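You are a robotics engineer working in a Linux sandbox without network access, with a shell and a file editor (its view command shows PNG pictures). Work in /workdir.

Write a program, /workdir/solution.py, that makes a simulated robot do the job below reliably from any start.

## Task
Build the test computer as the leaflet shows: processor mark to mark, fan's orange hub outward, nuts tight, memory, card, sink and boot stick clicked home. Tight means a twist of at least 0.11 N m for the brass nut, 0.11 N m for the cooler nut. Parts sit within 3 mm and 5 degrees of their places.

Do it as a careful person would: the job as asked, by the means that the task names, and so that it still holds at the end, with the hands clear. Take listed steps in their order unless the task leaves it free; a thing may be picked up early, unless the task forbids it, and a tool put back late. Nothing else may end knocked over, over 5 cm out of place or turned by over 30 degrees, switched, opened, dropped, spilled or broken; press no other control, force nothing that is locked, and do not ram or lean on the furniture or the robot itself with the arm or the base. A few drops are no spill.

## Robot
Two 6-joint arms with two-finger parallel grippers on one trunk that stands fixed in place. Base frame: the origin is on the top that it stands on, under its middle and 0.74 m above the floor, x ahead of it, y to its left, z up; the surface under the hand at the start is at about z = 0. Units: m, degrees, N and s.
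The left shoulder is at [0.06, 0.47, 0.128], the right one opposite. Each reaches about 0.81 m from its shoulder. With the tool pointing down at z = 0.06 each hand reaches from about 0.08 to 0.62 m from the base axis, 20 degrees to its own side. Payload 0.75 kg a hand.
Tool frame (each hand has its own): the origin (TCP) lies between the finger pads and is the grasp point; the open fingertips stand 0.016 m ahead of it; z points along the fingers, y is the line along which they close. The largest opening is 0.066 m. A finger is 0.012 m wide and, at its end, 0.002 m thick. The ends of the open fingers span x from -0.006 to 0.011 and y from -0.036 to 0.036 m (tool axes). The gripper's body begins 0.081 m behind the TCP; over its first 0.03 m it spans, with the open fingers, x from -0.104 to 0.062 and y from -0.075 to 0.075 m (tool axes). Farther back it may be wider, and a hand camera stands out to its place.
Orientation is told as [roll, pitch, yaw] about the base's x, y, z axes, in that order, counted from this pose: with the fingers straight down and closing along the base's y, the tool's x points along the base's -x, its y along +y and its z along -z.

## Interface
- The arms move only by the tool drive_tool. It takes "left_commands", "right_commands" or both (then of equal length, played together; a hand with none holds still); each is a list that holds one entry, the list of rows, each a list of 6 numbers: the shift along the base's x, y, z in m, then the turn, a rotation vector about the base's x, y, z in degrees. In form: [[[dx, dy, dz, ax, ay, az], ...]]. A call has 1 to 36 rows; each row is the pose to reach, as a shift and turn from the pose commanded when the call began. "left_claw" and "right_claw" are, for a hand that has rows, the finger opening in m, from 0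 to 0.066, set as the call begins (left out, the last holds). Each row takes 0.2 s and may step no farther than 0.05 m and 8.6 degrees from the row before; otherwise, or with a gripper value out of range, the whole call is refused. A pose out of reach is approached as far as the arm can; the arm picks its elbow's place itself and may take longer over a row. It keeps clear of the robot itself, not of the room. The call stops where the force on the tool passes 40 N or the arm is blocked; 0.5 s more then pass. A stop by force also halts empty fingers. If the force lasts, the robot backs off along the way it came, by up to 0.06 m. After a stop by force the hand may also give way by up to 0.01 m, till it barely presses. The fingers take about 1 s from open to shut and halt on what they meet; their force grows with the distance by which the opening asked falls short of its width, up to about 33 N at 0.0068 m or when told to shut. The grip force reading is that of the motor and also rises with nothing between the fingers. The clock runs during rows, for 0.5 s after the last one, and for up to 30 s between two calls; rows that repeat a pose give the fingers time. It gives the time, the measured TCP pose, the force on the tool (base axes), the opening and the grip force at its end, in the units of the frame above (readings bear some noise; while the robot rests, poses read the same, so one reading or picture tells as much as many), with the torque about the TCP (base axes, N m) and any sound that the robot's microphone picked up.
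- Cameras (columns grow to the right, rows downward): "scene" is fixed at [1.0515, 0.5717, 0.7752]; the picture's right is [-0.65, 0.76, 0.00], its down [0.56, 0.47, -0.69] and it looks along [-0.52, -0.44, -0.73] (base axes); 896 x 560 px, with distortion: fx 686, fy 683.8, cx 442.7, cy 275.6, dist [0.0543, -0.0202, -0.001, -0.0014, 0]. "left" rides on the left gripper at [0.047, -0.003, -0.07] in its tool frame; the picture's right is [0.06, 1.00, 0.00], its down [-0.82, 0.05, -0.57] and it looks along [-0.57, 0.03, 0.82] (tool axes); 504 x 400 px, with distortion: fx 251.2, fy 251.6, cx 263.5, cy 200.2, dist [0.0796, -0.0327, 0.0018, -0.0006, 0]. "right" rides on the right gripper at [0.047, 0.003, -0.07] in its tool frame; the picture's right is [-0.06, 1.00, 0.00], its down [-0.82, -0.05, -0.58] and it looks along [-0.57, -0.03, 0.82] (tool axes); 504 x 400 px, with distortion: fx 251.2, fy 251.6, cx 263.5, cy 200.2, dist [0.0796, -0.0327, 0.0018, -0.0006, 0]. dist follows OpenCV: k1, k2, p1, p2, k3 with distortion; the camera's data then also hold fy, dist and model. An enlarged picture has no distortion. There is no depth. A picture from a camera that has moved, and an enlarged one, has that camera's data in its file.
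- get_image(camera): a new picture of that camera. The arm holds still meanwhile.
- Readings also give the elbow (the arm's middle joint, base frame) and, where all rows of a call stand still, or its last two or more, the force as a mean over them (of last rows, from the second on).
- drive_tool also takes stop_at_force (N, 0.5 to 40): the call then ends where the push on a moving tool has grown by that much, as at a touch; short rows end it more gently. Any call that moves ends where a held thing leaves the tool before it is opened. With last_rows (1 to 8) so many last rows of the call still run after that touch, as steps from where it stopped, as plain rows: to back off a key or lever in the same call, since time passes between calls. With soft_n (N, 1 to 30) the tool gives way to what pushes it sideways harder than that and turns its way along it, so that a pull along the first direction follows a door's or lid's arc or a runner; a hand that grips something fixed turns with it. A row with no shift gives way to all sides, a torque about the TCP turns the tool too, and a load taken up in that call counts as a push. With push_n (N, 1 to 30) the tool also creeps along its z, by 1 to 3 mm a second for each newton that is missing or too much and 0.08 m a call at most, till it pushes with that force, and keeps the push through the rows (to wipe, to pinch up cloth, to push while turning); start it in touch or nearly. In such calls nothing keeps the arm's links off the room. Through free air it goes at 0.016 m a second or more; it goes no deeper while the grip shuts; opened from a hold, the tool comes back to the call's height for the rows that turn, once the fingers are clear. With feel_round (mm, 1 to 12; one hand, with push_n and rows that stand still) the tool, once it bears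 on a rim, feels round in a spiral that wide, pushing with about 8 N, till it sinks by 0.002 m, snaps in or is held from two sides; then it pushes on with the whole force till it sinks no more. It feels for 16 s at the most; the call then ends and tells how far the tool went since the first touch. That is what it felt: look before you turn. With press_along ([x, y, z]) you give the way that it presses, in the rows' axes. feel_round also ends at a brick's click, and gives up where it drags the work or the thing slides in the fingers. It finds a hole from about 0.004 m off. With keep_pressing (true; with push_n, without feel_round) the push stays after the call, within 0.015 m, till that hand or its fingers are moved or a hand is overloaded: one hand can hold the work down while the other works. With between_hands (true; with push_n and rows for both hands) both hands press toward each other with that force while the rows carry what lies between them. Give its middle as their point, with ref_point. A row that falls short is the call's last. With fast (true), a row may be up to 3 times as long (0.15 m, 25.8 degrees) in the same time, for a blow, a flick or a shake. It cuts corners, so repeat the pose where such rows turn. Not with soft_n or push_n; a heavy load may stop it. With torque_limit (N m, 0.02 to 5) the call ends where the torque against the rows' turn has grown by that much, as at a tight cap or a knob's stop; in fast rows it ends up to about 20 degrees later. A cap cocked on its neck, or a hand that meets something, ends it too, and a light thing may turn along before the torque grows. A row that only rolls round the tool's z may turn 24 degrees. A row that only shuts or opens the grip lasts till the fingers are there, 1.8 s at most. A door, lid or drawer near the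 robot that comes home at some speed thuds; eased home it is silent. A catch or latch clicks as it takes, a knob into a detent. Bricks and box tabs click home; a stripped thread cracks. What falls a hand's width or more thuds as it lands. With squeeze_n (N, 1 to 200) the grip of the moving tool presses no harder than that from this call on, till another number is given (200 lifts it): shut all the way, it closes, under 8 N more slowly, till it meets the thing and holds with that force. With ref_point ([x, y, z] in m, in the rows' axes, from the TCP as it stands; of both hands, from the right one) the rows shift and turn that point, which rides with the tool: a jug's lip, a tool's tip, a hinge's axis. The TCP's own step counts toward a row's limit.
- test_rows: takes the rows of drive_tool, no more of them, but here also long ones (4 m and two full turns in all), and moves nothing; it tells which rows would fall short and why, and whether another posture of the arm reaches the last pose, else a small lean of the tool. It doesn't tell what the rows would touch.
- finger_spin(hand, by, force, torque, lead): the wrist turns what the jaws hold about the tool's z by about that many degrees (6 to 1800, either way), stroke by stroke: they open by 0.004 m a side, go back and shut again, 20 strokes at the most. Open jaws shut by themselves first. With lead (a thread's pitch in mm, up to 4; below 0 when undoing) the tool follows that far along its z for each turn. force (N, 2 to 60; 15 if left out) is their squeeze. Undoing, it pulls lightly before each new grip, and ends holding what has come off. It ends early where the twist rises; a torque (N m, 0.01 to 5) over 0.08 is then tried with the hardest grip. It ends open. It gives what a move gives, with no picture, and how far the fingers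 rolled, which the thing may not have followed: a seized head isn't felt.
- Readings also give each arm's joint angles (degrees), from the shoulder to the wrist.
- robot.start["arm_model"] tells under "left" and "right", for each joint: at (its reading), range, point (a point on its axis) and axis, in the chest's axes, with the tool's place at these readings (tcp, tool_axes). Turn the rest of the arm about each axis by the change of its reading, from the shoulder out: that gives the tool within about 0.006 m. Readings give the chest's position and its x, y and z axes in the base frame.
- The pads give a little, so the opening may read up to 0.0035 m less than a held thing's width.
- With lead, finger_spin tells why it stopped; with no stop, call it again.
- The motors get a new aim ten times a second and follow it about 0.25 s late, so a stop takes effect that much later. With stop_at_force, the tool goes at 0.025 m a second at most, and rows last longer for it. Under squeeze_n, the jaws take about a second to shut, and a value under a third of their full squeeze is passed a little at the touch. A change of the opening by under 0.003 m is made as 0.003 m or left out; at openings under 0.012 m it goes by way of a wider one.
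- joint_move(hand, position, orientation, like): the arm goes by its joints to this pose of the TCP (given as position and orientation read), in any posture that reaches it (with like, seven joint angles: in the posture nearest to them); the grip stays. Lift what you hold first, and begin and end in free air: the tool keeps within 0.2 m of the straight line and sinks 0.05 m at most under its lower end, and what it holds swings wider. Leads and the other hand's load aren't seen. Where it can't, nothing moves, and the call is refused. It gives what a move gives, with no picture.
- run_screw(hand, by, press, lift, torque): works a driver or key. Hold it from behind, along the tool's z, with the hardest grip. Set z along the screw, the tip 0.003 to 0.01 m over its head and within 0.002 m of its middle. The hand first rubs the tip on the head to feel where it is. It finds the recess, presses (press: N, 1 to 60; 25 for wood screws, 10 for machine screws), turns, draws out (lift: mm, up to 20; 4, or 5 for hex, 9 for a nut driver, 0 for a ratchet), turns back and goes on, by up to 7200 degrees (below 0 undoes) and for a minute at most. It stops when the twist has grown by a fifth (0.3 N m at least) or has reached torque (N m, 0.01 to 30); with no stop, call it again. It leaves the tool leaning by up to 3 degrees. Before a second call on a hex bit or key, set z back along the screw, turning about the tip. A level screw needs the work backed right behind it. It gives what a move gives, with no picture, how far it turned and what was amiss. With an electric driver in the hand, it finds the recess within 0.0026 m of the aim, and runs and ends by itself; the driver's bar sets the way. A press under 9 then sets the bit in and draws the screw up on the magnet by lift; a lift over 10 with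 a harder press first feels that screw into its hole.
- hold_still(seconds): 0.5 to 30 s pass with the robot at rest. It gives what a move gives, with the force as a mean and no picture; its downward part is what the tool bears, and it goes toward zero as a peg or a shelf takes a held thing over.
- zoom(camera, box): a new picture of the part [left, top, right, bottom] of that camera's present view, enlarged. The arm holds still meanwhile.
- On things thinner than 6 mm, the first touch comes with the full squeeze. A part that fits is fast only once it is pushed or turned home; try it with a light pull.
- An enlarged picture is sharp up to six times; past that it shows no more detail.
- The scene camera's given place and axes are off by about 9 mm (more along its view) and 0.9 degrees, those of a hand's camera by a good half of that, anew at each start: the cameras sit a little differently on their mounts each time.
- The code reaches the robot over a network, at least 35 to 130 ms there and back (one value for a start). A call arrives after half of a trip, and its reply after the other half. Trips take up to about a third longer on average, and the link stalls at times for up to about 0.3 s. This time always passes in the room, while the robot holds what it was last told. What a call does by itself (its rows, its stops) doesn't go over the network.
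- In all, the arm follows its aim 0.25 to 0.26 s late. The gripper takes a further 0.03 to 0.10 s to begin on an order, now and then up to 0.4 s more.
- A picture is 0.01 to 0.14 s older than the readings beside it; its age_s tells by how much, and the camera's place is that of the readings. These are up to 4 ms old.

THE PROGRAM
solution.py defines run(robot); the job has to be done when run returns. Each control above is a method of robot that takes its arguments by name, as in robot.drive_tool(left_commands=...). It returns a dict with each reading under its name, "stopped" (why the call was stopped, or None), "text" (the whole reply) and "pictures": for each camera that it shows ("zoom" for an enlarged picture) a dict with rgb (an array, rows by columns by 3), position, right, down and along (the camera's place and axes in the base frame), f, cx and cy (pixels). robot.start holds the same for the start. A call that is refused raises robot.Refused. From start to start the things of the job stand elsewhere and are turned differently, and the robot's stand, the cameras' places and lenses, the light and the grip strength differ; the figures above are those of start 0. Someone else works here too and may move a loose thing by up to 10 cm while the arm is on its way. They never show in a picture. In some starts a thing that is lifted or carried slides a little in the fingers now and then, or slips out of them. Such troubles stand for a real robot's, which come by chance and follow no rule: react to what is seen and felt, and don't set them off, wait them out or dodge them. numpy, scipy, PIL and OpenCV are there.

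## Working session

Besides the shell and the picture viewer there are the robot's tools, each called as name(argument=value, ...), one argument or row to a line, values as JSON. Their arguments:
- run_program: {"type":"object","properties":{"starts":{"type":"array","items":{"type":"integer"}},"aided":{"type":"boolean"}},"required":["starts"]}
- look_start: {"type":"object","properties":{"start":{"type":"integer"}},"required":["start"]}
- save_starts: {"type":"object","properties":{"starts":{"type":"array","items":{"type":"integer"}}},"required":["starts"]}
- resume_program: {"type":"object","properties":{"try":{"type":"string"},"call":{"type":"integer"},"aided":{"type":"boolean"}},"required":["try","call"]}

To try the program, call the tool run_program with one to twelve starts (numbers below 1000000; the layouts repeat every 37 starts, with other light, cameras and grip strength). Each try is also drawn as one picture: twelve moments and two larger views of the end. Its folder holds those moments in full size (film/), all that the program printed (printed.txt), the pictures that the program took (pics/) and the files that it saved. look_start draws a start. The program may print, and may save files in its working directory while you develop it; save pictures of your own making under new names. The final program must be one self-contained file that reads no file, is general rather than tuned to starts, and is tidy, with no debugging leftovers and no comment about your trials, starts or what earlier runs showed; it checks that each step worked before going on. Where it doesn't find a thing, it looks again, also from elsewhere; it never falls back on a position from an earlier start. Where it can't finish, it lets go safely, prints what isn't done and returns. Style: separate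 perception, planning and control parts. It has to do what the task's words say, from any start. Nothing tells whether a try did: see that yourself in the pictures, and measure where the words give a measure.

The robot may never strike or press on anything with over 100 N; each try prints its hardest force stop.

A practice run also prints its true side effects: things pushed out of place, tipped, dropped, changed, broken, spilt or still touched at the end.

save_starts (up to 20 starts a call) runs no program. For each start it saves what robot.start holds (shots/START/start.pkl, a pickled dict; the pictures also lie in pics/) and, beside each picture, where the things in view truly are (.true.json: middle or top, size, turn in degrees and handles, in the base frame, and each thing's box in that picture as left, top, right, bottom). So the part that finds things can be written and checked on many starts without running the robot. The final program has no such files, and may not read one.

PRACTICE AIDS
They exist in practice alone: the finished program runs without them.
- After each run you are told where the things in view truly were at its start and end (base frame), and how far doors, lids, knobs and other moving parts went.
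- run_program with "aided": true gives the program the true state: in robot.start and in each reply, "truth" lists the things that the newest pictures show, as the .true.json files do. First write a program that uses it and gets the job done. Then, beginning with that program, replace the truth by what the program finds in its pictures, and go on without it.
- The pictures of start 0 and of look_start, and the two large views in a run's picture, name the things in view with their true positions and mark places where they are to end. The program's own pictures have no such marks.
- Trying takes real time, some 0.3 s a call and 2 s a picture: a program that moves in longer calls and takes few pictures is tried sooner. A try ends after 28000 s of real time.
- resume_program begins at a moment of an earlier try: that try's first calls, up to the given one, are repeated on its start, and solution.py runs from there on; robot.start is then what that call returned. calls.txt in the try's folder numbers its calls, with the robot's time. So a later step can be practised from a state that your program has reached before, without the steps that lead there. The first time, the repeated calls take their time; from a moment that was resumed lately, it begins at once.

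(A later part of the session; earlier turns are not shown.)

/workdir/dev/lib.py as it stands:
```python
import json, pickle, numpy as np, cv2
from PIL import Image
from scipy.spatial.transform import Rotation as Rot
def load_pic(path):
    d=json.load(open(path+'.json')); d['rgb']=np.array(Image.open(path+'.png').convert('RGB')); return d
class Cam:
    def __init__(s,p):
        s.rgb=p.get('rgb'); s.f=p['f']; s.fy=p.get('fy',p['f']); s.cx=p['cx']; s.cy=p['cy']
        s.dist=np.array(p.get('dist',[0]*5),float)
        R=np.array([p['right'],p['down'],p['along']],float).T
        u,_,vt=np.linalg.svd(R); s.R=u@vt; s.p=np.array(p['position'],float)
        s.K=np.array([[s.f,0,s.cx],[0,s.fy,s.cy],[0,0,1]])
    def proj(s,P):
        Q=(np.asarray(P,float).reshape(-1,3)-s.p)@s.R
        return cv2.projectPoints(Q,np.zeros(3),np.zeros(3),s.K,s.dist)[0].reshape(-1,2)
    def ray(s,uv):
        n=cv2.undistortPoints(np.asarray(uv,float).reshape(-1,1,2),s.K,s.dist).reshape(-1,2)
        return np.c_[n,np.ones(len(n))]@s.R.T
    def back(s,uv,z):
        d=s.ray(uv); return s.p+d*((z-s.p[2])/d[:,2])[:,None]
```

```bash
cd /workdir; python3 - <<'EOF'
import pickle, numpy as np
np.set_printoptions(precision=1,suppress=True,linewidth=200)
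log=pickle.load(open('runs/005_start7/log.pkl','rb'))
c=np.array([500,250,250,0,0,0.])
for tag,r,t in log[3:]:
    if tag[0]=='step': c=c+np.array(tag[1])*[1000,1000,1000,1,1,1]
    p=np.r_[np.array(r['left_position'])*1000,r['left_orientation']]
    print(f"{r['t']:5.1f} {t:5.0f}",(c-[500,250,250,0,0,0])[[0,1,2,5]],p-c,np.delete(r['left_joint angles'],2),r['left_force'])
EOF
```

```text
  3.9     8 [0. 0. 0. 0.] [-1.4 -1.5 -9.2  0.5  1.3 -0.1] [ 26.7  32.1  40.4   0.2 108.9  26.6] [-10.8, 4.4, -4.9]
  4.7    10 [4. 0. 0. 0.] [-2.4 -1.9 -9.3  0.5  1.3 -0.2] [ 26.6  33.3  38.4   0.2 109.7  26.4] [-11.7, 5.8, -6.3]
  5.5    12 [8. 0. 0. 0.] [-1.5 -2.8 -9.7  0.5  1.3 -0.1] [ 26.4  35.2  35.1   0.2 111.1  26.3] [-12.0, 5.2, -6.7]
  6.2    15 [12.  0.  0.  0.] [-1.5 -2.1 -8.7  0.4  1.3 -0.1] [ 26.2  36.8  32.1   0.2 112.5  26.1] [-12.1, 5.4, -7.2]
  7.0    18 [16.  0.  0.  0.] [-1.5 -2.1 -8.9  0.4  1.3 -0.1] [ 26.   38.6  28.8   0.2 114.   25.9] [-12.3, 5.6, -5.9]
  7.8    20 [12.  0.  0.  0.] [  2.9  -2.2 -18.3   0.8   2.   -0.1] [ 26.   38.3  31.2   0.2 112.6  25.9] [14.3, -5.9, 5.9]
  8.7    22 [8. 0. 0. 0.] [  4.6  -1.  -18.7   0.8   2.1  -0.1] [ 26.   37.2  33.4   0.2 111.7  25.9] [15.2, -6.6, 5.6]
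  9.5    25 [4. 0. 0. 0.] [  5.2  -0.2 -17.5   0.8   2.   -0.1] [ 26.   35.6  36.    0.2 110.6  26. ] [14.0, -6.1, 5.8]
 10.3    28 [0. 0. 0. 0.] [  4.9  -0.2 -17.4   0.8   2.1  -0.1] [ 26.3  34.2  38.4   0.2 109.6  26.2] [13.9, -7.3, 6.5]
 11.2    30 [-4.  0.  0.  0.] [  4.1   0.  -16.9   0.8   2.   -0.1] [ 26.5  32.6  41.2   0.2 108.4  26.4] [13.6, -6.3, 4.5]
 11.9    34 [-8.  0.  0.  0.] [  4.5   0.  -16.8   0.8   2.   -0.1] [ 26.7  31.4  43.2   0.2 107.6  26.6] [13.0, -5.8, 5.7]
 12.7    37 [-12.   0.   0.   0.] [  4.7  -0.1 -16.9   0.8   2.   -0.1] [ 26.9  30.3  45.1   0.2 106.8  26.7] [12.6, -5.8, 5.5]
 13.5    39 [-8.  0.  0.  0.] [ -0.2   0.1 -13.2   0.7   1.8  -0.1] [ 26.9  30.1  44.6   0.2 107.2  26.7] [-7.7, 5.0, -4.8]
 14.3    42 [-4.  0.  0.  0.] [-1.9 -0.9 -8.6  0.5  1.4 -0.2] [ 26.9  30.9  42.4   0.2 108.2  26.7] [-11.9, 5.9, -5.8]
 15.1    44 [0. 0. 0. 0.] [-2.6 -2.  -8.6  0.5  1.4 -0.2] [ 26.8  32.   40.5   0.2 109.   26.7] [-11.2, 5.5, -6.2]
 15.9    46 [0. 4. 0. 0.] [  0.4  -3.1 -10.1   0.5   1.3  -0.1] [ 26.4  32.2  40.5   0.2 108.7  26.3] [7.1, -4.1, 4.4]
 16.7    49 [0. 8. 0. 0.] [  1.5  -3.4 -17.5   0.8   2.1  -0.1] [ 25.9  32.2  41.9   0.2 108.1  25.9] [12.3, -6.9, 4.4]
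 17.4    52 [ 0. 12.  0.  0.] [  2.1  -3.8 -17.9   0.8   2.   -0.1] [ 25.5  31.8  42.6   0.2 107.7  25.4] [13.0, -5.7, 5.0]
 18.2    55 [ 0. 16.  0.  0.] [  1.7  -3.7 -16.8   0.8   2.   -0.1] [ 25.1  31.2  43.5   0.2 107.5  25. ] [12.3, -6.7, 5.1]
 19.0    57 [ 0. 12.  0.  0.] [  0.9   0.7 -15.4   0.8   2.1  -0.1] [ 25.1  31.2  43.3   0.2 107.8  25. ] [-5.6, 2.6, -4.6]
 19.8    60 [0. 8. 0. 0.] [  0.5   2.8 -11.6   0.6   1.7  -0.2] [ 25.3  31.2  42.5   0.2 108.2  25.2] [-8.8, 4.6, -6.1]
 20.6    62 [0. 4. 0. 0.] [ 0.3  2.6 -8.9  0.5  1.4 -0.2] [ 25.8  31.6  41.3   0.2 108.6  25.7] [-11.2, 5.3, -6.0]
 21.4    65 [0. 0. 0. 0.] [ 0.2  2.6 -8.4  0.5  1.4 -0.1] [ 26.2  32.3  39.9   0.2 109.3  26.1] [-11.2, 5.7, -6.2]
 22.2    67 [ 0. -4.  0.  0.] [ 0.7  2.7 -8.6  0.5  1.4 -0.1] [ 26.6  33.1  38.6   0.2 109.9  26.5] [-11.5, 6.1, -6.3]
 23.1    71 [ 0. -8.  0.  0.] [ 0.6  2.7 -8.7  0.5  1.4 -0.1] [ 27.   33.7  37.6   0.2 110.3  26.9] [-9.9, 5.3, -5.8]
 23.9    73 [  0. -12.   0.   0.] [ 0.7  2.6 -8.3  0.5  1.4 -0.2] [ 27.4  34.5  36.1   0.2 111.   27.3] [-11.8, 7.1, -6.1]
 24.7    75 [ 0. -8.  0.  0.] [  1.4  -2.2 -13.6   0.7   1.6  -0.1] [ 27.5  34.5  37.1   0.2 110.1  27.3] [9.0, -4.7, 4.5]
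 25.5    78 [ 0. -4.  0.  0.] [  1.8  -3.6 -17.8   0.9   2.1  -0.2] [ 27.2  34.5  38.1   0.2 109.7  27. ] [13.0, -7.3, 4.9]
 26.3    81 [0. 0. 0. 0.] [  1.8  -3.8 -17.9   0.8   2.   -0.1] [ 26.8  33.6  39.5   0.2 109.1  26.7] [14.2, -7.4, 5.3]
 27.1    83 [0. 0. 4. 0.] [ -0.4  -2.8 -16.3   0.9   2.1  -0.1] [ 26.8  33.6  38.5   0.2 110.3  26.7] [-5.5, 3.2, -4.3]
 27.9    85 [0. 0. 8. 0.] [ -1.4  -2.1 -12.6   0.7   1.7  -0.2] [ 26.8  33.6  36.9   0.2 111.4  26.6] [-9.3, 4.2, -5.8]
 28.8    89 [ 0.  0. 12.  0.] [-1.9 -1.6 -9.3  0.5  1.4 -0.2] [ 26.8  33.9  34.9   0.2 112.7  26.6] [-10.3, 4.8, -4.6]
 29.6    91 [ 0.  0. 16.  0.] [-1.7 -1.8 -9.3  0.5  1.4 -0.2] [ 26.8  34.5  33.    0.2 114.   26.6] [-11.8, 5.5, -6.3]
 30.4    94 [ 0.  0. 12.  0.] [ 0.3 -2.8 -7.6  0.3  1.  -0.2] [ 26.8  34.6  33.3   0.2 113.2  26.6] [3.5, -3.5, 4.0]
 31.2    97 [0. 0. 8. 0.] [  1.6  -3.3 -15.3   0.7   1.8  -0.2] [ 26.8  34.6  35.7   0.2 111.7  26.6] [10.6, -6.9, 5.6]
 32.0   100 [0. 0. 4. 0.] [  2.5  -3.6 -17.8   0.8   2.   -0.1] [ 26.8  34.3  37.6   0.2 110.3  26.6] [13.9, -6.8, 4.4]
 32.7   103 [0. 0. 0. 0.] [  2.5  -3.6 -18.1   0.9   2.1  -0.1] [ 26.7  34.   38.9   0.2 109.4  26.6] [13.4, -7.3, 5.1]
 33.5   106 [ 0.  0. -4.  0.] [  1.7  -3.2 -17.6   0.9   2.   -0.1] [ 26.7  33.1  41.1   0.2 108.   26.6] [12.8, -6.9, 5.0]
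 34.3   109 [ 0.  0. -8.  0.] [  1.7  -3.2 -18.    0.8   2.   -0.1] [ 26.7  32.6  42.9   0.2 106.7  26.6] [12.0, -6.6, 5.7]
 35.1   112 [  0.   0. -12.   0.] [  1.4  -2.9 -18.1   0.9   2.   -0.1] [ 26.7  32.3  44.3   0.2 105.7  26.6] [12.0, -7.6, 4.2]
 35.9   115 [ 0.  0. -8.  0.] [ -0.5  -2.  -18.5   1.    2.4  -0.1] [ 26.7  32.2  43.7   0.2 106.7  26.6] [-3.7, 0.7, -3.7]
 36.8   118 [ 0.  0. -4.  0.] [ -0.8  -1.9 -11.9   0.7   1.7  -0.1] [ 26.7  32.2  41.6   0.2 108.1  26.6] [-9.5, 3.8, -6.4]
 37.5   121 [0. 0. 0. 0.] [-1.2 -1.4 -8.9  0.5  1.4 -0.1] [ 26.7  32.4  39.9   0.2 109.3  26.6] [-12.2, 5.0, -6.7]
 38.3   124 [0. 0. 0. 1.] [-0.3 -2.  -8.5  0.4  1.1 -0.6] [ 26.7  32.4  39.9   0.2 109.   27.1] [1.2, 0.1, 1.6]
 39.2   127 [0. 0. 0. 2.] [-1.2 -0.6 -8.8  0.8  1.4 -0.5] [ 26.7  32.4  39.8   0.  109.4  28.2] [-6.6, 2.8, -2.0]
 40.0   131 [0. 0. 0. 3.] [ 0.7 -1.9 -9.4  0.5  0.9 -0.4] [ 26.7  32.4  39.9   0.  108.7  29.3] [-0.6, 0.0, 1.1]
 40.8   134 [0. 0. 0. 4.] [-0.1 -1.7 -9.4  0.5  1.2 -0.6] [ 26.7  32.4  40.    0.1 109.   30.1] [-4.2, 2.0, -2.6]
 41.8   137 [0. 0. 0. 3.] [-0.4 -1.2 -9.8  0.7  1.3  0. ] [ 26.7  32.4  40.    0.1 109.   29.7] [-7.8, 3.7, -5.2]
 42.6   140 [0. 0. 0. 2.] [-1.3 -0.5 -9.1  0.8  1.4  0.2] [ 26.7  32.4  39.8   0.  109.4  28.8] [-5.7, 1.9, -2.3]
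 43.3   142 [0. 0. 0. 1.] [-1.2 -0.5 -9.1  0.8  1.4  0.3] [ 26.7  32.4  39.8   0.  109.4  28. ] [-6.5, 2.5, -3.2]
 44.1   145 [0. 0. 0. 0.] [-1.1 -0.5 -9.   0.8  1.4  0.2] [ 26.7  32.4  39.8   0.  109.4  26.8] [-9.3, 4.3, -4.9]
 44.9   147 [ 0.  0.  0. -1.] [-1.1 -0.5 -9.   0.7  1.4  0.4] [ 26.7  32.4  39.8   0.  109.4  26. ] [-9.0, 5.1, -4.5]
 45.7   151 [ 0.  0.  0. -2.] [-1.  -0.5 -8.9  0.7  1.4  0.2] [ 26.7  32.5  39.8   0.  109.4  24.8] [-6.0, 1.9, -2.7]
 46.5   153 [ 0.  0.  0. -3.] [ 0.1 -1.  -8.9  0.6  1.1  0.2] [ 26.7  32.5  39.7   0.  109.1  23.8] [0.5, -0.4, 0.9]
 47.4   156 [ 0.  0.  0. -2.] [-0.8 -0.9 -9.   0.6  1.4 -0.7] [ 26.7  32.5  39.8   0.1 109.3  23.9] [-9.9, 4.6, -4.6]
 48.2   159 [ 0.  0.  0. -1.] [-0.1 -1.3 -8.9  0.5  1.2 -0.5] [ 26.7  32.5  39.7   0.1 109.1  25.2] [-5.8, 2.7, -4.1]
 49.0   161 [0. 0. 0. 0.] [ 0.4 -1.5 -8.9  0.5  1.1 -0.4] [ 26.7  32.5  39.7   0.1 109.   26.2] [-6.1, 2.7, -2.9]
 52.6   172 [0. 0. 0. 0.] [ 0.6 -1.6 -8.7  0.4  1.1 -0.4] [ 26.6  32.5  39.7   0.1 109.   26.3] [-4.9, 2.9, -2.2]
```

```bash
cd /workdir
cat > dev/kin.py <<'EOF'
import numpy as np
from scipy.spatial.transform import Rotation as Rot
def rx(a): c,s=np.cos(a),np.sin(a); return np.array([[1,0,0],[0,c,-s],[0,s,c]])
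def ry(a): c,s=np.cos(a),np.sin(a); return np.array([[c,0,s],[0,1,0],[-s,0,c]])
def rz(a): c,s=np.cos(a),np.sin(a); return np.array([[c,-s,0],[s,c,0],[0,0,1]])
DOWN=np.diag([-1.,1,-1])
SIDE={'left':1,'right':-1}
def pose(R,p):
    T=np.eye(4); T[:3,:3]=R; T[:3,3]=p; return T
def read_pose(r,h): return pose(Rot.from_euler('xyz',r[h+'_orientation'],degrees=True).as_matrix()@DOWN,r[h+'_position'])
def read_q(r,h):
    q=np.radians(np.delete(r[h+'_joint angles'],2)); q[[0,3,5]]*=-SIDE[h]; return q
def rpy(T): return Rot.from_matrix(T[:3,:3]@DOWN).as_euler('xyz',degrees=True)
UP=np.array([0.05955,0,0.3]); FORE=0.3; TOOL=0.1997; SZ=0.128
def fk(h,q,UP=UP,FORE=FORE,TOOL=TOOL,S=None):
    S=np.array([0.06,0.47*SIDE[h],SZ]) if S is None else S
    A=rz(q[0]); e=S+A@ry(q[1])@UP; B=A@ry(q[1]+q[2]); w=e+B[:,2]*FORE
    R=B@rz(q[3])@ry(q[4])@rz(q[5]); return pose(R,w+R[:,2]*TOOL)
def ik(h,T):
    w=T[:3,3]-T[:3,2]*TOOL-[0.06,0.47*SIDE[h],SZ]
    a=np.arctan2(w[1],w[0]); r=np.hypot(w[0],w[1]); d=np.linalg.norm(w); L=np.linalg.norm(UP); off=np.arctan2(UP[0],UP[2])
    c=(d*d-L*L-FORE**2)/(2*L*FORE)
    if abs(c)>1: return None
    b=np.arccos(c); s=np.arctan2(r,w[2])-np.arctan2(FORE*np.sin(b),L+FORE*c)
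    M=(rz(a)@ry(s+b)).T@T[:3,:3]
    return np.array([a,s-off,b+off,np.arctan2(M[1,2],M[0,2]),np.arccos(np.clip(M[2,2],-1,1)),np.arctan2(M[2,1],-M[2,0])])
EOF
python3 - <<'EOF'
import sys; sys.path.insert(0,'/workdir/dev')
from kin import *
import pickle
from scipy.optimize import least_squares
np.set_printoptions(precision=4,suppress=True,linewidth=200)
D=[]
for s in (4,7,8):
    for tag,r,t in pickle.load(open(f'/workdir/runs/005_start{s}/log.pkl','rb')):
        for h in SIDE: D.append((h,read_q(r,h),read_pose(r,h)))
for s in range(20):
    r=pickle.load(open(f'/workdir/shots/{s}/start.pkl','rb'))
    for h in SIDE: D.append((h,read_q(r,h),read_pose(r,h)))
def res(x):
    return np.concatenate([fk(h,q,np.array([x[0],0,x[1]]),x[2],x[3])[:3,3]-T[:3,3] for h,q,T in D])
print(res([0.05955,.3,.3,.1997]).reshape(-1,3).mean(0),res([0.05955,.3,.3,.1997]).reshape(-1,3).std(0))
o=least_squares(res,[0.06,.3,.3,.2]); print(o.x,o.fun.reshape(-1,3).std(0))
print(np.std([np.degrees(ik(h,T)-q) for h,q,T in D],0),np.mean([np.degrees(ik(h,T)-q) for h,q,T in D],0))
for s in range(4):
    m=pickle.load(open(f'/workdir/shots/{s}/start.pkl','rb'))['arm_model']
    for h in m:
        P=np.array(m[h]['point']); print(np.linalg.norm(P[3]-P[1]),np.linalg.norm(P[5]-P[3]),np.linalg.norm(m[h]['tcp']-P[5]),P[1])
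EOF
cat > solution.py <<'EOF'
import numpy as np, os, sys, time, pickle
sys.path.insert(0,'/workdir/dev')
from kin import *
from lib import Cam
def run(robot):
    r=robot.drive_tool(left_commands=[[[0,0,0.04*i,0,0,0] for i in range(1,4)]],right_commands=[[[0,0,0.04*i,0,0,0] for i in range(1,4)]])
    robot.joint_move(hand='left',position=[0.25,0.72,0.3],orientation=[0,0,50])
    robot.joint_move(hand='right',position=[0.2,-0.72,0.35],orientation=[0,0,-50])
    r=robot.get_image(camera='scene'); c=Cam(r['pictures']['scene'])
    f=[t for t in r['truth'] if t['name']=='test frame'][0]['centre']
    g=np.array([[f[0]+x,f[1]+y,z] for x in np.arange(-.14,.181,.02) for y in np.arange(-.45,.451,.02) for z in (0.0,0.06)]+[[f[0]+x,f[1]+y,0.13] for x,y in ((-.09,.375),(-.065,.09),(-.11,-.42),(-.11,-.25))])
    uv=c.proj(g); W,H=168,105
    cells=set((int(u//(W-8)),int(v//(H-8))) for u,v in uv if 0<=u<896 and 0<=v<560)
    for i,j in sorted(cells):
        x=min(i*(W-8),896-W); y=min(j*(H-8),560-H)
        robot.zoom(camera='scene',box=[x,y,x+W,y+H])
    print(len(cells))
EOF
```

```text
[-0.0001  0.      0.    ] [0.0002 0.0003 0.0003]
[0.0595 0.3    0.3001 0.1998] [0.0002 0.0003 0.0003]
[0.0362 0.0685 0.1241 0.0525 0.0784 0.0604] [-0.0015 -0.0257  0.0458  0.0018 -0.0601 -0.0002]
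0.3059186329728871 0.3000088165371145 0.19974238408510098 [0.06 0.47 0.  ]
0.305890061950368 0.2999738821964339 0.19976070684696728 [ 0.06 -0.47  0.  ]
0.30593262330127524 0.29993876041618894 0.19974831663871412 [0.06 0.47 0.  ]
0.305873356145971 0.2999996833331662 0.19975172089371346 [ 0.06 -0.47  0.  ]
0.3058592650223302 0.2999908165261063 0.1997425593107288 [0.06 0.47 0.  ]
0.3058775898950428 0.30002816534452226 0.19965723127400117 [ 0.06 -0.47  0.  ]
0.3058928243682744 0.29991723858424674 0.19967045349775714 [0.06 0.47 0.  ]
0.3058925464930455 0.29997673243103373 0.19974508754910594 [ 0.06 -0.47  0.  ]
```

run_program(
  starts=[7,4,0,16,18],
  aided=true,
)

```text
start 7: the program ran to its end; ended at 9 s after 21 calls; force stops 0; side effects: none; picture: runs/006_start7/film.png
truly, at the start (base frame, m): test frame middle [0.5, -0.01, 0.074], turned 90.0 degrees; main board middle [0.567, -0.33, 0.035], turned 90.0 degrees; coin cell middle [0.647, 0.402, 0.014], turned 90.0 degrees; test processor middle [0.583, 0.225, 0.014], turned 90.0 degrees; contact frame middle [0.507, 0.23, 0.015], turned 90.0 degrees; tower cooler middle [0.41, 0.365, 0.058], turned 90.0 degrees; cooler fan middle [0.41, 0.225, 0.044], turned 90.0 degrees; slim drive middle [0.51, 0.29, 0.054], turned 90.0 degrees; slim drive middle [0.51, 0.33, 0.054], turned 90.0 degrees; brass nut middle [0.645, 0.212, 0.011], turned 90.0 degrees; brass nut middle [0.685, 0.315, 0.007], turned -140.0 degrees; chipset sink middle [0.59, 0.29, 0.013], turned 90.0 degrees; cooler nut middle [0.632, 0.293, 0.011], turned -9.0 degrees; cooler nut middle [0.634, 0.34, 0.011], turned -105.0 degrees; memory stick middle [0.545, 0.371, 0.024], turned 90.0 degrees; memory stick middle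 [0.545, 0.409, 0.024], turned 90.0 degrees
truly, at the end (base frame, m): test frame middle [0.5, -0.01, 0.074], turned 90.0 degrees; main board middle [0.567, -0.33, 0.035], turned 90.0 degrees; coin cell middle [0.647, 0.402, 0.014], turned 90.0 degrees; test processor middle [0.583, 0.225, 0.014], turned 90.0 degrees; contact frame middle [0.507, 0.23, 0.015], turned 90.0 degrees; tower cooler middle [0.41, 0.365, 0.058], turned 90.0 degrees; cooler fan middle [0.41, 0.225, 0.044], turned 90.0 degrees; slim drive middle [0.51, 0.29, 0.054], turned 90.0 degrees; slim drive middle [0.51, 0.33, 0.054], turned 90.0 degrees; brass nut middle [0.645, 0.212, 0.011], turned 90.0 degrees; brass nut middle [0.685, 0.315, 0.007], turned -140.0 degrees; chipset sink middle [0.59, 0.29, 0.013], turned 90.0 degrees; cooler nut middle [0.632, 0.293, 0.011], turned -9.0 degrees; cooler nut middle [0.634, 0.34, 0.011], turned -105.0 degrees; memory stick middle [0.545, 0.371, 0.024], turned 90.0 degrees; memory stick middle [0.545, 0.409, 0.024], turned 90.0 degrees
17

start 4: the program ran to its end; ended at 8 s after 16 calls; force stops 0; side effects: none; picture: runs/006_start4/film.png
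truly, at the start (base frame, m): test frame middle [0.45, -0.06, 0.074], turned 90.0 degrees; main board middle [0.517, -0.38, 0.035], turned 90.0 degrees; coin cell middle [0.597, 0.352, 0.014], turned 90.0 degrees; test processor middle [0.533, 0.175, 0.014], turned 90.0 degrees; contact frame middle [0.457, 0.18, 0.015], turned 90.0 degrees; tower cooler middle [0.36, 0.315, 0.058], turned 90.0 degrees; cooler fan middle [0.36, 0.175, 0.044], turned 90.0 degrees; slim drive middle [0.46, 0.24, 0.054], turned 90.0 degrees; slim drive middle [0.46, 0.28, 0.054], turned 90.0 degrees; brass nut middle [0.595, 0.162, 0.011], turned 90.0 degrees; brass nut middle [0.595, 0.199, 0.011], turned 90.0 degrees; chipset sink middle [0.54, 0.24, 0.013], turned 90.0 degrees; cooler nut middle [0.597, 0.244, 0.011], turned -149.0 degrees; cooler nut middle [0.595, 0.31, 0.011], turned 90.0 degrees; memory stick middle [0.495, 0.321, 0.024], turned 90.0 degrees; memory stick middle [0.495, 0.359, 0.024], turned 90.0 degrees
truly, at the end (base frame, m): test frame middle [0.45, -0.06, 0.074], turned 90.0 degrees; main board middle [0.517, -0.38, 0.035], turned 90.0 degrees; coin cell middle [0.597, 0.352, 0.014], turned 90.0 degrees; test processor middle [0.533, 0.175, 0.014], turned 90.0 degrees; contact frame middle [0.457, 0.18, 0.015], turned 90.0 degrees; tower cooler middle [0.36, 0.315, 0.058], turned 90.0 degrees; cooler fan middle [0.36, 0.175, 0.044], turned 90.0 degrees; slim drive middle [0.46, 0.24, 0.054], turned 90.0 degrees; slim drive middle [0.46, 0.28, 0.054], turned 90.0 degrees; brass nut middle [0.595, 0.162, 0.011], turned 90.0 degrees; brass nut middle [0.595, 0.199, 0.011], turned 90.0 degrees; chipset sink middle [0.54, 0.24, 0.013], turned 90.0 degrees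; cooler nut middle [0.597, 0.244, 0.011], turned -149.0 degrees; cooler nut middle [0.595, 0.31, 0.011], turned 90.0 degrees; memory stick middle [0.495, 0.321, 0.024], turned 90.0 degrees; memory stick middle [0.495, 0.359, 0.024], turned 90.0 degrees
12

start 0: the program ran to its end; ended at 9 s after 21 calls; force stops 0; side effects: none; picture: runs/006_start0/film.png
truly, at the start (base frame, m): test frame middle [0.5, 0.04, 0.074], turned 90.0 degrees; main board middle [0.567, -0.28, 0.035], turned 90.0 degrees; coin cell middle [0.647, 0.452, 0.014], turned 90.0 degrees; test processor middle [0.583, 0.275, 0.014], turned 90.0 degrees; contact frame middle [0.507, 0.28, 0.015], turned 90.0 degrees; tower cooler middle [0.41, 0.415, 0.058], turned 90.0 degrees; cooler fan middle [0.282, 0.313, 0.04], turned -158.0 degrees; slim drive middle [0.51, 0.34, 0.054], turned 90.0 degrees; slim drive middle [0.51, 0.38, 0.054], turned 90.0 degrees; brass nut middle [0.645, 0.262, 0.011], turned 90.0 degrees; brass nut middle [0.645, 0.299, 0.011], turned 90.0 degrees; chipset sink middle [0.59, 0.34, 0.013], turned 90.0 degrees; cooler nut middle [0.645, 0.373, 0.011], turned 90.0 degrees; cooler nut middle [0.645, 0.41, 0.011], turned 90.0 degrees; memory stick middle [0.545, 0.421, 0.024], turned 90.0 degrees; memory stick middle [0.545, 0.459, 0.024], turned 90.0 degrees
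truly, at the end (base frame, m): test frame middle [0.5, 0.04, 0.074], turned 90.0 degrees; main board middle [0.567, -0.28, 0.035], turned 90.0 degrees; coin cell middle [0.647, 0.452, 0.014], turned 90.0 degrees; test processor middle [0.583, 0.275, 0.014], turned 90.0 degrees; contact frame middle [0.507, 0.28, 0.015], turned 90.0 degrees; tower cooler middle [0.41, 0.415, 0.058], turned 90.0 degrees; cooler fan middle [0.282, 0.313, 0.04], turned -158.0 degrees; slim drive middle [0.51, 0.34, 0.054], turned 90.0 degrees; slim drive middle [0.51, 0.38, 0.054], turned 90.0 degrees; brass nut middle [0.645, 0.262, 0.011], turned 90.0 degrees; brass nut middle [0.645, 0.299, 0.011], turned 90.0 degrees; chipset sink middle [0.59, 0.34, 0.013], turned 90.0 degrees; cooler nut middle [0.645, 0.373, 0.011], turned 90.0 degrees; cooler nut middle [0.645, 0.41, 0.011], turned 90.0 degrees; memory stick middle [0.545, 0.421, 0.024], turned 90.0 degrees; memory stick middle [0.545, 0.459, 0.024], turned 90.0 degrees
17

start 16: the program ran to its end; ended at 8 s after 14 calls; force stops 0; side effects: none; picture: runs/006_start16/film.png
truly, at the start (base frame, m): test frame middle [0.45, -0.06, 0.074], turned 90.0 degrees; main board middle [0.517, -0.38, 0.035], turned 90.0 degrees; coin cell middle [0.597, 0.352, 0.014], turned 90.0 degrees; test processor middle [0.533, 0.175, 0.014], turned 90.0 degrees; contact frame middle [0.457, 0.18, 0.015], turned 90.0 degrees; tower cooler middle [0.36, 0.315, 0.058], turned 90.0 degrees; cooler fan middle [0.36, 0.175, 0.044], turned 90.0 degrees; slim drive middle [0.46, 0.24, 0.054], turned 90.0 degrees; slim drive middle [0.46, 0.28, 0.054], turned 90.0 degrees; brass nut middle [0.595, 0.162, 0.011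], turned 90.0 degrees; brass nut middle [0.6, 0.394, 0.007], turned 96.0 degrees; chipset sink middle [0.54, 0.24, 0.013], turned 90.0 degrees; cooler nut middle [0.595, 0.273, 0.011], turned 90.0 degrees; cooler nut middle [0.388, 0.212, 0.011], turned 168.0 degrees; memory stick middle [0.495, 0.321, 0.024], turned 90.0 degrees; memory stick middle [0.495, 0.359, 0.024], turned 90.0 degrees
truly, at the end (base frame, m): test frame middle [0.45, -0.06, 0.074], turned 90.0 degrees; main board middle [0.517, -0.38, 0.035], turned 90.0 degrees; coin cell middle [0.597, 0.352, 0.014], turned 90.0 degrees; test processor middle [0.533, 0.175, 0.014], turned 90.0 degrees; contact frame middle [0.457, 0.18, 0.015], turned 90.0 degrees; tower cooler middle [0.36, 0.315, 0.058], turned 90.0 degrees; cooler fan middle [0.36, 0.175, 0.044], turned 90.0 degrees; slim drive middle [0.46, 0.24, 0.054], turned 90.0 degrees; slim drive middle [0.46, 0.28, 0.054], turned 90.0 degrees; brass nut middle [0.595, 0.162, 0.011], turned 90.0 degrees; brass nut middle [0.6, 0.394, 0.007], turned 96.0 degrees; chipset sink middle [0.54, 0.24, 0.013], turned 90.0 degrees; cooler nut middle [0.595, 0.273, 0.011], turned 90.0 degrees; cooler nut middle [0.388, 0.212, 0.011], turned 168.0 degrees; memory stick middle [0.495, 0.321, 0.024], turned 90.0 degrees; memory stick middle [0.495, 0.359, 0.024], turned 90.0 degrees
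10

start 18: the program ran to its end; ended at 7 s after 14 calls; force stops 0; side effects: none; picture: runs/006_start18/film.png
truly, at the start (base frame, m): test frame middle [0.45, -0.06, 0.074], turned 90.0 degrees; main board middle [0.517, -0.38, 0.035], turned 90.0 degrees; coin cell middle [0.597, 0.352, 0.014], turned 90.0 degrees; test processor middle [0.533, 0.175, 0.014], turned 90.0 degrees; contact frame middle [0.457, 0.18, 0.015], turned 90.0 degrees; tower cooler middle [0.36, 0.315, 0.058], turned 90.0 degrees; cooler fan middle [0.36, 0.175, 0.044], turned 90.0 degrees; slim drive middle [0.46, 0.24, 0.054], turned 90.0 degrees; slim drive middle [0.46, 0.28, 0.054], turned 90.0 degrees; brass nut middle [0.634, 0.252, 0.007], turned -100.0 degrees; brass nut middle [0.595, 0.199, 0.011], turned 90.0 degrees; chipset sink middle [0.54, 0.24, 0.013], turned 90.0 degrees; cooler nut middle [0.595, 0.273, 0.011], turned 90.0 degrees; cooler nut middle [0.634, 0.289, 0.007], turned -57.0 degrees; memory stick middle [0.495, 0.321, 0.024], turned 90.0 degrees; memory stick middle [0.495, 0.359, 0.024], turned 90.0 degrees
truly, at the end (base frame, m): test frame middle [0.45, -0.06, 0.074], turned 90.0 degrees; main board middle [0.517, -0.38, 0.035], turned 90.0 degrees; coin cell middle [0.597, 0.352, 0.014], turned 90.0 degrees; test processor middle [0.533, 0.175, 0.014], turned 90.0 degrees; contact frame middle [0.457, 0.18, 0.015], turned 90.0 degrees; tower cooler middle [0.36, 0.315, 0.058], turned 90.0 degrees; cooler fan middle [0.36, 0.175, 0.044], turned 90.0 degrees; slim drive middle [0.46, 0.24, 0.054], turned 90.0 degrees; slim drive middle [0.46, 0.28, 0.054], turned 90.0 degrees; brass nut middle [0.634, 0.252, 0.007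], turned -100.0 degrees; brass nut middle [0.595, 0.199, 0.011], turned 90.0 degrees; chipset sink middle [0.54, 0.24, 0.013], turned 90.0 degrees; cooler nut middle [0.595, 0.273, 0.011], turned 90.0 degrees; cooler nut middle [0.634, 0.289, 0.007], turned -57.0 degrees; memory stick middle [0.495, 0.321, 0.024], turned 90.0 degrees; memory stick middle [0.495, 0.359, 0.024], turned 90.0 degrees
10
```

```bash
cd /workdir; cat > dev/mosaic.py <<'EOF'
import sys,glob; sys.path.insert(0,'/workdir/dev')
from lib import *
def stitch(run):
    tiles=[load_pic(p[:-4]) for p in sorted(glob.glob(run+'/pics/*_zoom.png'))]
    f=float(np.median([t['f'] for t in tiles]))
    lo=np.min([[-t['cx']*f/t['f'],-t['cy']*f/t['f']] for t in tiles],0); hi=np.max([[(t['rgb'].shape[1]-t['cx'])*f/t['f'],(t['rgb'].shape[0]-t['cy'])*f/t['f']] for t in tiles],0)
    lo=np.floor(lo); size=tuple(int(v) for v in hi-lo)
    out=np.zeros((size[1],size[0],3),np.uint8)
    for t in tiles:
        k=f/t['f']; M=np.array([[k,0,-t['cx']*k-lo[0]],[0,k,-t['cy']*k-lo[1]]])
        w=cv2.warpAffine(t['rgb'],M,size,flags=cv2.INTER_CUBIC); m=np.zeros(t['rgb'].shape[:2],np.uint8); m[4:-4,4:-4]=255
        m=cv2.warpAffine(m,M,size)>254; out[m]=w[m]
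    p={k:tiles[0][k] for k in('position','right','down','along')}; p.update(f=f,cx=-lo[0],cy=-lo[1],rgb=out); return p
if __name__=='__main__':
    import os; os.makedirs('/workdir/data',exist_ok=True)
    for s,o in ((7,(.5,-.01)),(4,(.45,-.06)),(0,(.5,.04)),(16,(.45,-.06)),(18,(.45,-.06))):
        p=stitch(f'/workdir/runs/006_start{s}'); p['position']=list(np.array(p['position'])-[*o,0])
        Image.fromarray(p.pop('rgb')).save(f'/workdir/data/m{s}.png'); json.dump(p,open(f'/workdir/data/m{s}.json','w')); print(s,p)
EOF
python3 dev/mosaic.py
cat >> dev/lib.py <<'EOF'
def rectify(c,x0,x1,y0,y1,z,res=0.2,grid=10):
    """top view in mm at height z: columns = y, rows = x"""
    ys=np.arange(y0,y1,res); xs=np.arange(x0,x1,res)
    P=np.stack(list(np.meshgrid(xs,ys,indexing='ij'))+[np.full((len(xs),len(ys)),z)],-1)/1000
    Q=(P.reshape(-1,3)-c.p)@c.R; uv=(Q[:,:2]/Q[:,2:]*[c.f,c.fy]+[c.cx,c.cy]).reshape(len(xs),len(ys),2).astype(np.float32)
    im=cv2.remap(c.rgb,uv[...,0],uv[...,1],cv2.INTER_CUBIC)
    if grid:
        for y in np.arange(np.ceil(y0/grid)*grid,y1,grid):
            u=int(round((y-y0)/res)); cv2.putText(im,f'{y:g}',(u-12,12),0,0.38,(255,255,0),1)
            for x in np.arange(np.ceil(x0/grid)*grid,x1,grid):
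                v=int(round((x-x0)/res)); cv2.drawMarker(im,(u,v),(255,0,255),0,5)
        for x in np.arange(np.ceil(x0/grid)*grid,x1,grid):
            cv2.putText(im,f'{x:g}',(0,int(round((x-x0)/res))+4),0,0.38,(255,255,0),1)
    return im
def save(im,name): Image.fromarray(im).save(f'/workdir/pics/{name}.png')
EOF
python3 - <<'EOF'
import sys; sys.path.insert(0,'/workdir/dev')
from lib import *
c=Cam(load_pic('/workdir/data/m7'))
save(rectify(c,-160,200,-480,460,5,0.55,20),'r7')
EOF
```

```text
7 {'position': [np.float64(0.42279999999999995), np.float64(-0.0467), np.float64(1.0505)], 'right': [0.1713, 0.9852, 0.0], 'down': [0.9175, -0.1595, -0.3644], 'along': [-0.359, 0.0624, -0.9312], 'f': 4031.8, 'cx': np.float64(2339.0), 'cy': np.float64(958.0)}
4 {'position': [np.float64(0.40940000000000004), np.float64(0.1313), np.float64(1.2577)], 'right': [0.1022, 0.9948, 0.0], 'down': [0.9521, -0.0978, -0.2898], 'along': [-0.2883, 0.0296, -0.9571], 'f': 3712.0, 'cx': np.float64(2336.0), 'cy': np.float64(958.0)}
0 {'position': [np.float64(0.5515000000000001), np.float64(0.5317), np.float64(0.7752)], 'right': [-0.6459, 0.7635, 0.0], 'down': [0.555, 0.4695, -0.6867], 'along': [-0.5243, -0.4435, -0.727], 'f': 3678.2, 'cx': np.float64(2336.0), 'cy': np.float64(1467.0)}
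16 {'position': [np.float64(0.3241), np.float64(-0.47979999999999995), np.float64(0.9435)], 'right': [0.909, 0.4169, 0.0], 'down': [0.3572, -0.779, -0.5154], 'along': [-0.2148, 0.4684, -0.857], 'f': 2626.1499999999996, 'cx': np.float64(1500.0), 'cy': np.float64(957.0)}
18 {'position': [np.float64(0.506), np.float64(1.0863), np.float64(0.7071)], 'right': [-0.7991, 0.6012, 0.0], 'down': [0.2972, 0.3951, -0.8692], 'along': [-0.5226, -0.6946, -0.4944], 'f': 4030.4, 'cx': np.float64(2339.0), 'cy': np.float64(955.0)}
```

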